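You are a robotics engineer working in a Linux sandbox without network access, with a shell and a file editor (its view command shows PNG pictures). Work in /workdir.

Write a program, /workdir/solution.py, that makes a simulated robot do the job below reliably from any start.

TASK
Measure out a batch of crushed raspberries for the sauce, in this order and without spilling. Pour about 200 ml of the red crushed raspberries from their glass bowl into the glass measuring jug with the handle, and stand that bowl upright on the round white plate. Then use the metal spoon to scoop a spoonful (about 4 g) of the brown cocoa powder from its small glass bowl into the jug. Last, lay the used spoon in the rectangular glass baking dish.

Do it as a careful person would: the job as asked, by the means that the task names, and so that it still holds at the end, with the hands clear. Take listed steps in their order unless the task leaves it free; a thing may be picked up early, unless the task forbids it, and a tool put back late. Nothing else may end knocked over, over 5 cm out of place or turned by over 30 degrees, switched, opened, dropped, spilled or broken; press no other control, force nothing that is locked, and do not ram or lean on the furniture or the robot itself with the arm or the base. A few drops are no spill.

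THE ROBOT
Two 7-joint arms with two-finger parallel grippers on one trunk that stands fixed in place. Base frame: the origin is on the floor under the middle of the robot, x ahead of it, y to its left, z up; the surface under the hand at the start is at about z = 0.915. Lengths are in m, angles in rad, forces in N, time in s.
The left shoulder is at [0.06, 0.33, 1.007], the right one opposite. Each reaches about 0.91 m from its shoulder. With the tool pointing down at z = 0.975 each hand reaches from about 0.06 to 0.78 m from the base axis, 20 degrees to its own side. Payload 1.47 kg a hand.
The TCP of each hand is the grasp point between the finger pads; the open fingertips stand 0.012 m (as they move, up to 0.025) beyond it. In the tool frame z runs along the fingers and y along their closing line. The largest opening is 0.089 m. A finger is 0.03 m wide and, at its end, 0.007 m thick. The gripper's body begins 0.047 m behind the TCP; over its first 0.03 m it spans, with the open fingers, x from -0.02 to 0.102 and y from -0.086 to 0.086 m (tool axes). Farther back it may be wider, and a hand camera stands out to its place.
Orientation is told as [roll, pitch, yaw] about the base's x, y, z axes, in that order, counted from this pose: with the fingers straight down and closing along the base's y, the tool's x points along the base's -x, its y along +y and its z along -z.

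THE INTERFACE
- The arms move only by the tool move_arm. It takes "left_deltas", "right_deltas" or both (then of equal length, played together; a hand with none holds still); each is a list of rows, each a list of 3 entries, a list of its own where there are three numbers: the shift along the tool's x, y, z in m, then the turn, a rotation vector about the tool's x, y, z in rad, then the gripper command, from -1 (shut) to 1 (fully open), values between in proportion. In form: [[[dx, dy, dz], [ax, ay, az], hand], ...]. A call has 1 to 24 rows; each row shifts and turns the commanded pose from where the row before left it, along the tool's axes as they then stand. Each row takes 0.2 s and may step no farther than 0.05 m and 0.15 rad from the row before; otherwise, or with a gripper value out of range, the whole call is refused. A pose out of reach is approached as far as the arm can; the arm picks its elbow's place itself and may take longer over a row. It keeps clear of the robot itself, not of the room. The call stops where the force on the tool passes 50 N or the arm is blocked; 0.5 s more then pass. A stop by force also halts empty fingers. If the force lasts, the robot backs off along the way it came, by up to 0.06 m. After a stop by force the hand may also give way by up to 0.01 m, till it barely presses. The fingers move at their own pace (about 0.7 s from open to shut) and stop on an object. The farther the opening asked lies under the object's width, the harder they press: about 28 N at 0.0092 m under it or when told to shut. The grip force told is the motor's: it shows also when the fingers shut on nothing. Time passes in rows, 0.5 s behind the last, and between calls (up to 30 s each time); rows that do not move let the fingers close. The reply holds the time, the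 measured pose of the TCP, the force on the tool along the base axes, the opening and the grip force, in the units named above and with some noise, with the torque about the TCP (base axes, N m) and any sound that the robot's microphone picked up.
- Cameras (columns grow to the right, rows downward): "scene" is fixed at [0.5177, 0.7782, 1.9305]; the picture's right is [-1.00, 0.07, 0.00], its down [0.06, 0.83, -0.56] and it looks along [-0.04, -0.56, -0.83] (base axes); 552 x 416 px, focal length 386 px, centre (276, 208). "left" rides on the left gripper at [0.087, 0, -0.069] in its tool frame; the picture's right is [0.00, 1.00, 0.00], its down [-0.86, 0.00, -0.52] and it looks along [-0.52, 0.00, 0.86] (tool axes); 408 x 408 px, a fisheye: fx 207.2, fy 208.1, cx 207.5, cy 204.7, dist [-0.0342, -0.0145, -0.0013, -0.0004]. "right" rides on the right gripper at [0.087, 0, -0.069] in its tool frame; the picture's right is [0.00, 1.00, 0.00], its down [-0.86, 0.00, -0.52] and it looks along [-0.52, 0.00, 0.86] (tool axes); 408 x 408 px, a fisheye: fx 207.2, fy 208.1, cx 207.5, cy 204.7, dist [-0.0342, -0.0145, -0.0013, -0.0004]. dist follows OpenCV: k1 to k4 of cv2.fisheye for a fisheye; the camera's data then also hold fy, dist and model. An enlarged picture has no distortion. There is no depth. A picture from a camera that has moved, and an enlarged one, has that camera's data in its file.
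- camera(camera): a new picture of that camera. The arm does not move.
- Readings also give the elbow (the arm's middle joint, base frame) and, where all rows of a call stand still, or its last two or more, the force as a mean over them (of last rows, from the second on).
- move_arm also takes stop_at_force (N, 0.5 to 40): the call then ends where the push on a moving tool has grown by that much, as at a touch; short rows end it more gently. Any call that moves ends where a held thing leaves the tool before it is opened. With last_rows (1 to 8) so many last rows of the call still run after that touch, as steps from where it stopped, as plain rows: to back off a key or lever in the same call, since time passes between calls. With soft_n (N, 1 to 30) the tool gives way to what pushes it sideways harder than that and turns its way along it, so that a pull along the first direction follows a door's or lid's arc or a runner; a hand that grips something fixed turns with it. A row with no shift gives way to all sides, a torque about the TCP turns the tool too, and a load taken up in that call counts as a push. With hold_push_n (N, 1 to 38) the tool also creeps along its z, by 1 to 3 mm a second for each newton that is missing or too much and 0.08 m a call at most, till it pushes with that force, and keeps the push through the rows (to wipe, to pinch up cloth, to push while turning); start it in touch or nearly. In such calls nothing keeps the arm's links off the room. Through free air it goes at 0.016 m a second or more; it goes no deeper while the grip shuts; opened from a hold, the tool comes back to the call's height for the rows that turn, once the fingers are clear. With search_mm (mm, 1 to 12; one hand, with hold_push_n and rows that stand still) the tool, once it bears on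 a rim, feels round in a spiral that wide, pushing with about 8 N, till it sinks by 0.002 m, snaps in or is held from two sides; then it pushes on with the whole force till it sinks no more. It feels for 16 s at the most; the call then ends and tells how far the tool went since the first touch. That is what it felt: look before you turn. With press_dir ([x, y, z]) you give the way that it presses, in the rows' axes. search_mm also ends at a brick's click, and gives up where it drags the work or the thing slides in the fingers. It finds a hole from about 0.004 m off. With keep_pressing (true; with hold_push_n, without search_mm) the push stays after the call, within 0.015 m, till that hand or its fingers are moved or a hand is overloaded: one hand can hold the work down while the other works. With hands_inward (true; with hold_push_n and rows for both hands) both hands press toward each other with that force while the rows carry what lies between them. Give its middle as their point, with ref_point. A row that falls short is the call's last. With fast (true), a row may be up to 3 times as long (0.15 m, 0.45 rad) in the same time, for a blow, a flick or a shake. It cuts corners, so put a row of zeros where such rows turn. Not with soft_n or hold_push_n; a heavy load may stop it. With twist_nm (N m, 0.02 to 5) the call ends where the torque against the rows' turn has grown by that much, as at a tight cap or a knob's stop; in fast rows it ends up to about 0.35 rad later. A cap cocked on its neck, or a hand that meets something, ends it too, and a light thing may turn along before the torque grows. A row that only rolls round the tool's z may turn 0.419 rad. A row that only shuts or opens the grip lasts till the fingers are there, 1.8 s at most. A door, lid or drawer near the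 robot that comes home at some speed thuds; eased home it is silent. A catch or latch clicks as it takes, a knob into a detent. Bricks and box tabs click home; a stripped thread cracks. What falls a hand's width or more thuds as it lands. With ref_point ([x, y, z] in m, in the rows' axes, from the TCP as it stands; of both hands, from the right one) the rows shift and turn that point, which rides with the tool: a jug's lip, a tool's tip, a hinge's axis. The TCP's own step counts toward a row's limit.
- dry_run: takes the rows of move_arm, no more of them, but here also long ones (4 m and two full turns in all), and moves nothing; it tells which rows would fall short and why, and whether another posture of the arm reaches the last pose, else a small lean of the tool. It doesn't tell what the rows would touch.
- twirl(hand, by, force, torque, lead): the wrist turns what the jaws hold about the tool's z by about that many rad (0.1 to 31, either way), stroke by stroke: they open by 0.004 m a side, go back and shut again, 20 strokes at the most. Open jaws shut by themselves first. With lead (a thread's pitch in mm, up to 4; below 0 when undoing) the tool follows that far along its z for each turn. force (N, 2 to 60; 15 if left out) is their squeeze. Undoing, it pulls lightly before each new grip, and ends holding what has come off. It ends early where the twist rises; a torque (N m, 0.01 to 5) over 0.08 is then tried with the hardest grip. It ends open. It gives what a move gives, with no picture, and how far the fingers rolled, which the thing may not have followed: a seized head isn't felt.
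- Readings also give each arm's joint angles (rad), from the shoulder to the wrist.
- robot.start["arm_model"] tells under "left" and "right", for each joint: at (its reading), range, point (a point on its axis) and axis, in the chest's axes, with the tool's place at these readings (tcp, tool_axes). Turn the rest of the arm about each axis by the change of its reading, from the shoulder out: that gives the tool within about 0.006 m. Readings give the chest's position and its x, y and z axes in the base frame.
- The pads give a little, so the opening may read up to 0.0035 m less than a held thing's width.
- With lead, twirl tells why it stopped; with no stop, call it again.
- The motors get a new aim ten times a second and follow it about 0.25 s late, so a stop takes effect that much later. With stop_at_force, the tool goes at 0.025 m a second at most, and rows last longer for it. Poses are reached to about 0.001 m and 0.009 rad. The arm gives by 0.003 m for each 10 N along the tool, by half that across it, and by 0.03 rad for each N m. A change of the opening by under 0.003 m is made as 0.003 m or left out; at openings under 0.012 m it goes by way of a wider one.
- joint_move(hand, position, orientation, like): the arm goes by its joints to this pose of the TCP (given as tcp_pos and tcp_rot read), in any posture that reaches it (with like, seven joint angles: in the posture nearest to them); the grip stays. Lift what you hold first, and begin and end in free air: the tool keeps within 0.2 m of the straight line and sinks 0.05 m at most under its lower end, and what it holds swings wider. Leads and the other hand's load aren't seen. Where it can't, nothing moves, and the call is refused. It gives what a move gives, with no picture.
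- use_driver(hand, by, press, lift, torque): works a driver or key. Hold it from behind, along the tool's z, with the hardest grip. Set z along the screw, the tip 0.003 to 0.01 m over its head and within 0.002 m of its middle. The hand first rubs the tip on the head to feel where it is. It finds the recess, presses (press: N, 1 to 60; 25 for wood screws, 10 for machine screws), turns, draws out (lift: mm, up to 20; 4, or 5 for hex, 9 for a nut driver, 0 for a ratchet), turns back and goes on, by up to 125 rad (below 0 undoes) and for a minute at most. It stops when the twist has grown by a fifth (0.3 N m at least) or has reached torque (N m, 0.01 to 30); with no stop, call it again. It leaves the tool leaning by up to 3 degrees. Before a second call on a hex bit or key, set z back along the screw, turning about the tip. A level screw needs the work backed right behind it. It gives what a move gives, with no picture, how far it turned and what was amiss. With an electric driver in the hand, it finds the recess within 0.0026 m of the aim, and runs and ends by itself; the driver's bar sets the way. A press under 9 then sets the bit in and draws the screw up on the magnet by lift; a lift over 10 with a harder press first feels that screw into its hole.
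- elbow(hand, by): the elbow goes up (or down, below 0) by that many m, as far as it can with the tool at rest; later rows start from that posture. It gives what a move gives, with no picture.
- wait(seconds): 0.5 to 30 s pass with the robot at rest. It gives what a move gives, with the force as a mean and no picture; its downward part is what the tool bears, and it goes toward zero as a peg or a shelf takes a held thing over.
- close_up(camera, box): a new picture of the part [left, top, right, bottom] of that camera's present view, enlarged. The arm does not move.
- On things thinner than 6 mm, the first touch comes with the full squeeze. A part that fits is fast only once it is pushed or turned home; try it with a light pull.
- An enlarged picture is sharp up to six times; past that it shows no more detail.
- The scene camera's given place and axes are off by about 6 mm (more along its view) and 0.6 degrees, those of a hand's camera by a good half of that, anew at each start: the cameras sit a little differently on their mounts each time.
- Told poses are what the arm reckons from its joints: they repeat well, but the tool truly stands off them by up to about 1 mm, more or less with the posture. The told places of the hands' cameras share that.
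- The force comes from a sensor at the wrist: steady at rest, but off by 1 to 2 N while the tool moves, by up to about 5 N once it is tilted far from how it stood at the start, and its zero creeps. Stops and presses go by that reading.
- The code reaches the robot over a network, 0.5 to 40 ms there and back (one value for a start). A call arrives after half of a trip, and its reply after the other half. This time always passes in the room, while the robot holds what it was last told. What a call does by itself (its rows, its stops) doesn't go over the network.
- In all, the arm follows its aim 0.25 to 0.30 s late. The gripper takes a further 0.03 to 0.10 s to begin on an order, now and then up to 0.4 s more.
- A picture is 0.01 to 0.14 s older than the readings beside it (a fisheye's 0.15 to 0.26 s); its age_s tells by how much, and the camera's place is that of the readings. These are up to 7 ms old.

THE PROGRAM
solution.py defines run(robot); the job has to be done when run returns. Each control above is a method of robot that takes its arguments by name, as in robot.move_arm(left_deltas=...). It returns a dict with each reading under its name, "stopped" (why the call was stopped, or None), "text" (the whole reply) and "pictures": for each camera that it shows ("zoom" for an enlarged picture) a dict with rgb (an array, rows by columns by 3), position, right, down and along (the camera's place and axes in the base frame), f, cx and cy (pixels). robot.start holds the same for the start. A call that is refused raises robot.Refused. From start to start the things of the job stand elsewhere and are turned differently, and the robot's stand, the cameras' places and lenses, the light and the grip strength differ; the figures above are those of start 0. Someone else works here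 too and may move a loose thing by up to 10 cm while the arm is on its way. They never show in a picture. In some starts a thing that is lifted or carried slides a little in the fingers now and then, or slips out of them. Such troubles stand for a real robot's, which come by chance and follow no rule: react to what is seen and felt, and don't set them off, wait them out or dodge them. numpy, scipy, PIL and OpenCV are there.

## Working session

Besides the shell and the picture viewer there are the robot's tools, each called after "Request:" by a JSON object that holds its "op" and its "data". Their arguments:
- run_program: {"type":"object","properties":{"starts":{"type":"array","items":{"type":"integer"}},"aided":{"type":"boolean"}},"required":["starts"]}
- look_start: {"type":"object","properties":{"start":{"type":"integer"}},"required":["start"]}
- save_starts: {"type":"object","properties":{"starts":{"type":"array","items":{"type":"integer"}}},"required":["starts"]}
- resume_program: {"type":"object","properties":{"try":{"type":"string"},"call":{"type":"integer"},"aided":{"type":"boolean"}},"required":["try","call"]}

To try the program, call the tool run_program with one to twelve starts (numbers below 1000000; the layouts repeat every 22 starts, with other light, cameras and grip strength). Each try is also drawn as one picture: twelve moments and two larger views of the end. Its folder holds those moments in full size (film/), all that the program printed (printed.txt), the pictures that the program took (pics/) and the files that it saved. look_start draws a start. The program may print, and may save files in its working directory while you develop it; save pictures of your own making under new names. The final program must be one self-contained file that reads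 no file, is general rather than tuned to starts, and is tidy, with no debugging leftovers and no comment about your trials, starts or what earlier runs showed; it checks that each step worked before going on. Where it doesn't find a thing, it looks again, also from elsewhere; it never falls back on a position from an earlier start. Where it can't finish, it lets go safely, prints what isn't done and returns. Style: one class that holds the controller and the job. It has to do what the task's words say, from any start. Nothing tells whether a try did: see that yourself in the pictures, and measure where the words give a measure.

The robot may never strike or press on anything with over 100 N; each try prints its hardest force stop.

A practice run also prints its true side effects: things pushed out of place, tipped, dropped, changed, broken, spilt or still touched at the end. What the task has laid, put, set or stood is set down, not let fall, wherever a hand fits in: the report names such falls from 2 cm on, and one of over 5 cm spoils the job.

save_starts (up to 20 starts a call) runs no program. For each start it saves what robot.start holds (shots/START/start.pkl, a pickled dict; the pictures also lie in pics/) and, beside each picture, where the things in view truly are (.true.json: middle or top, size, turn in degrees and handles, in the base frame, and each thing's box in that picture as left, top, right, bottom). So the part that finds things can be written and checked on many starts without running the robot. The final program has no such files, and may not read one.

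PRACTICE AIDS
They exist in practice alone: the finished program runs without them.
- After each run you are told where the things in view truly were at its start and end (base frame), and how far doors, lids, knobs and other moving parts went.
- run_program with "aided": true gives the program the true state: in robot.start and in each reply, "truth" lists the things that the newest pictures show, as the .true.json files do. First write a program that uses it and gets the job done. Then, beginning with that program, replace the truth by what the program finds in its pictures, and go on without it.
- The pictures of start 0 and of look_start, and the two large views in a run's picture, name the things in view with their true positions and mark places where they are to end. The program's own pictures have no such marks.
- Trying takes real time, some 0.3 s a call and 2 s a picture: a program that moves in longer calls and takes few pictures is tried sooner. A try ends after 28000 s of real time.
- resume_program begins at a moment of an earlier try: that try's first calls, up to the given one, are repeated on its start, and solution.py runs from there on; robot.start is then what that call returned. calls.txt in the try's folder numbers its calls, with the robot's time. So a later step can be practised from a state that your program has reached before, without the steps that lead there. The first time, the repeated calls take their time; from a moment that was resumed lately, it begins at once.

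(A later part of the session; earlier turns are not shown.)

View /workdir/view/a.png

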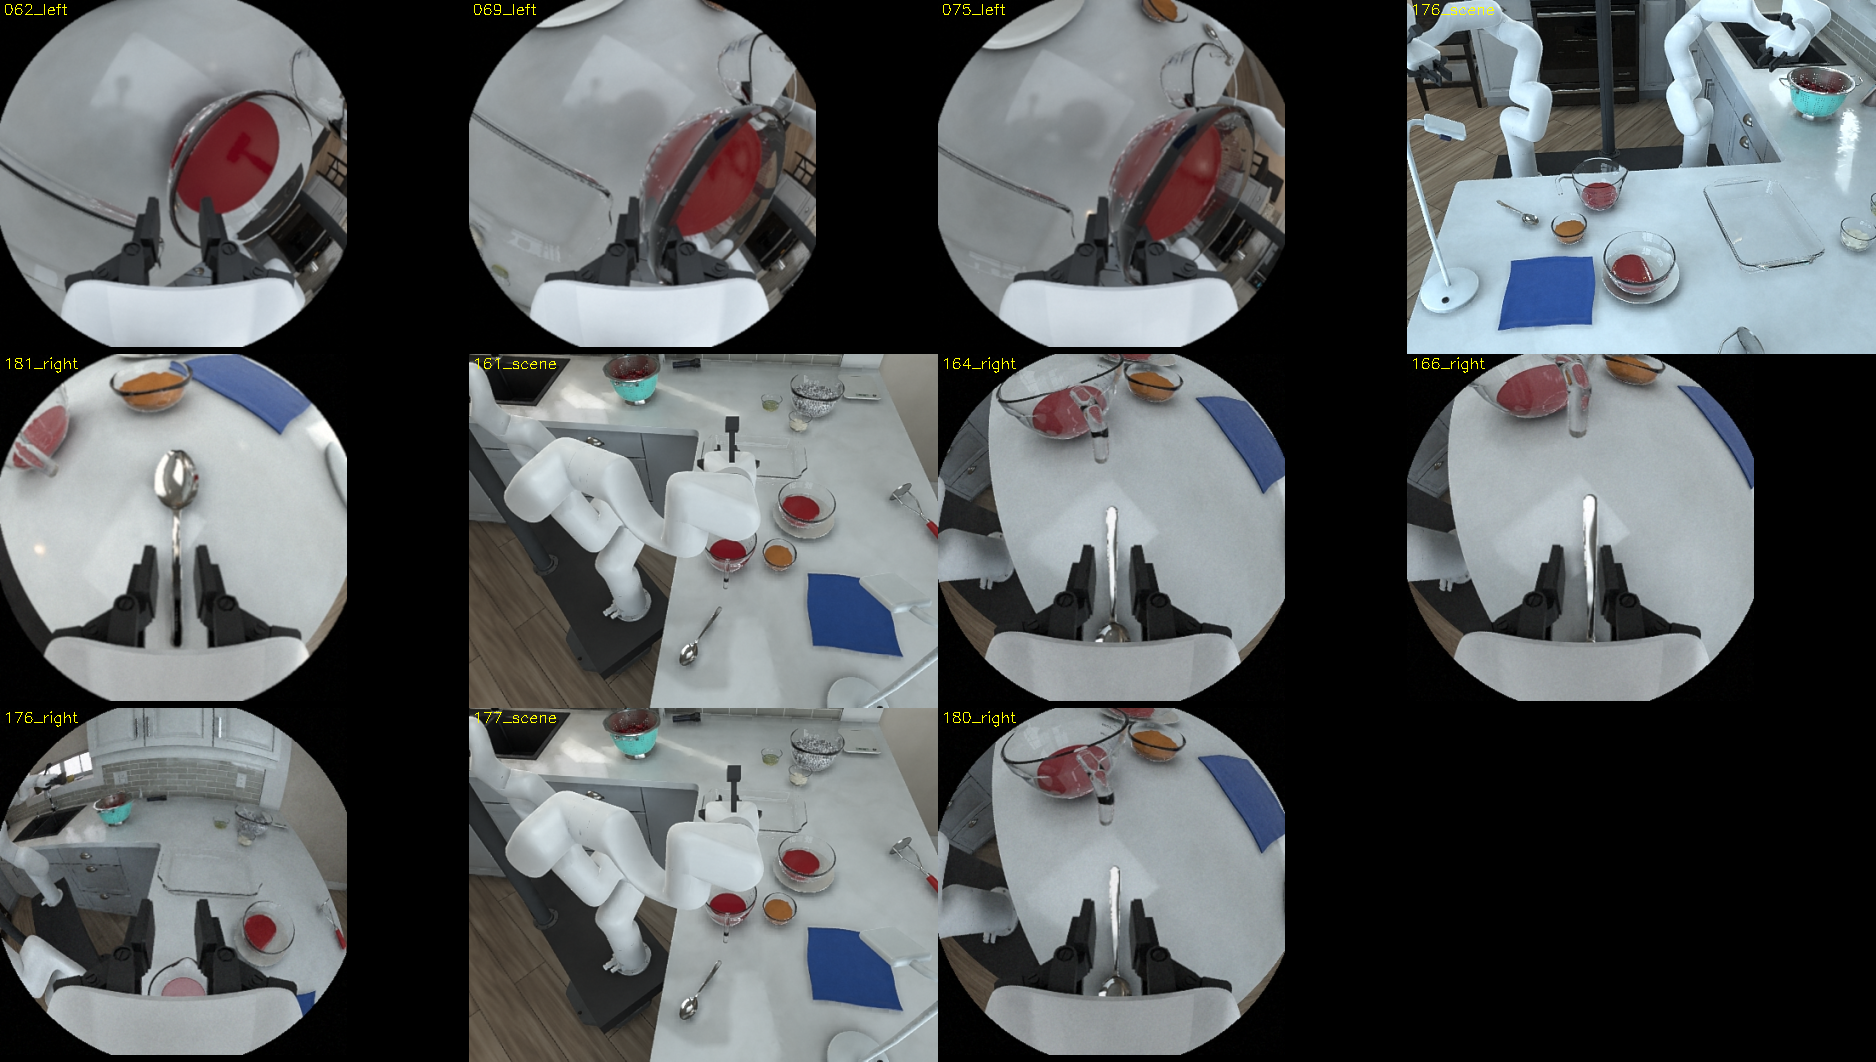

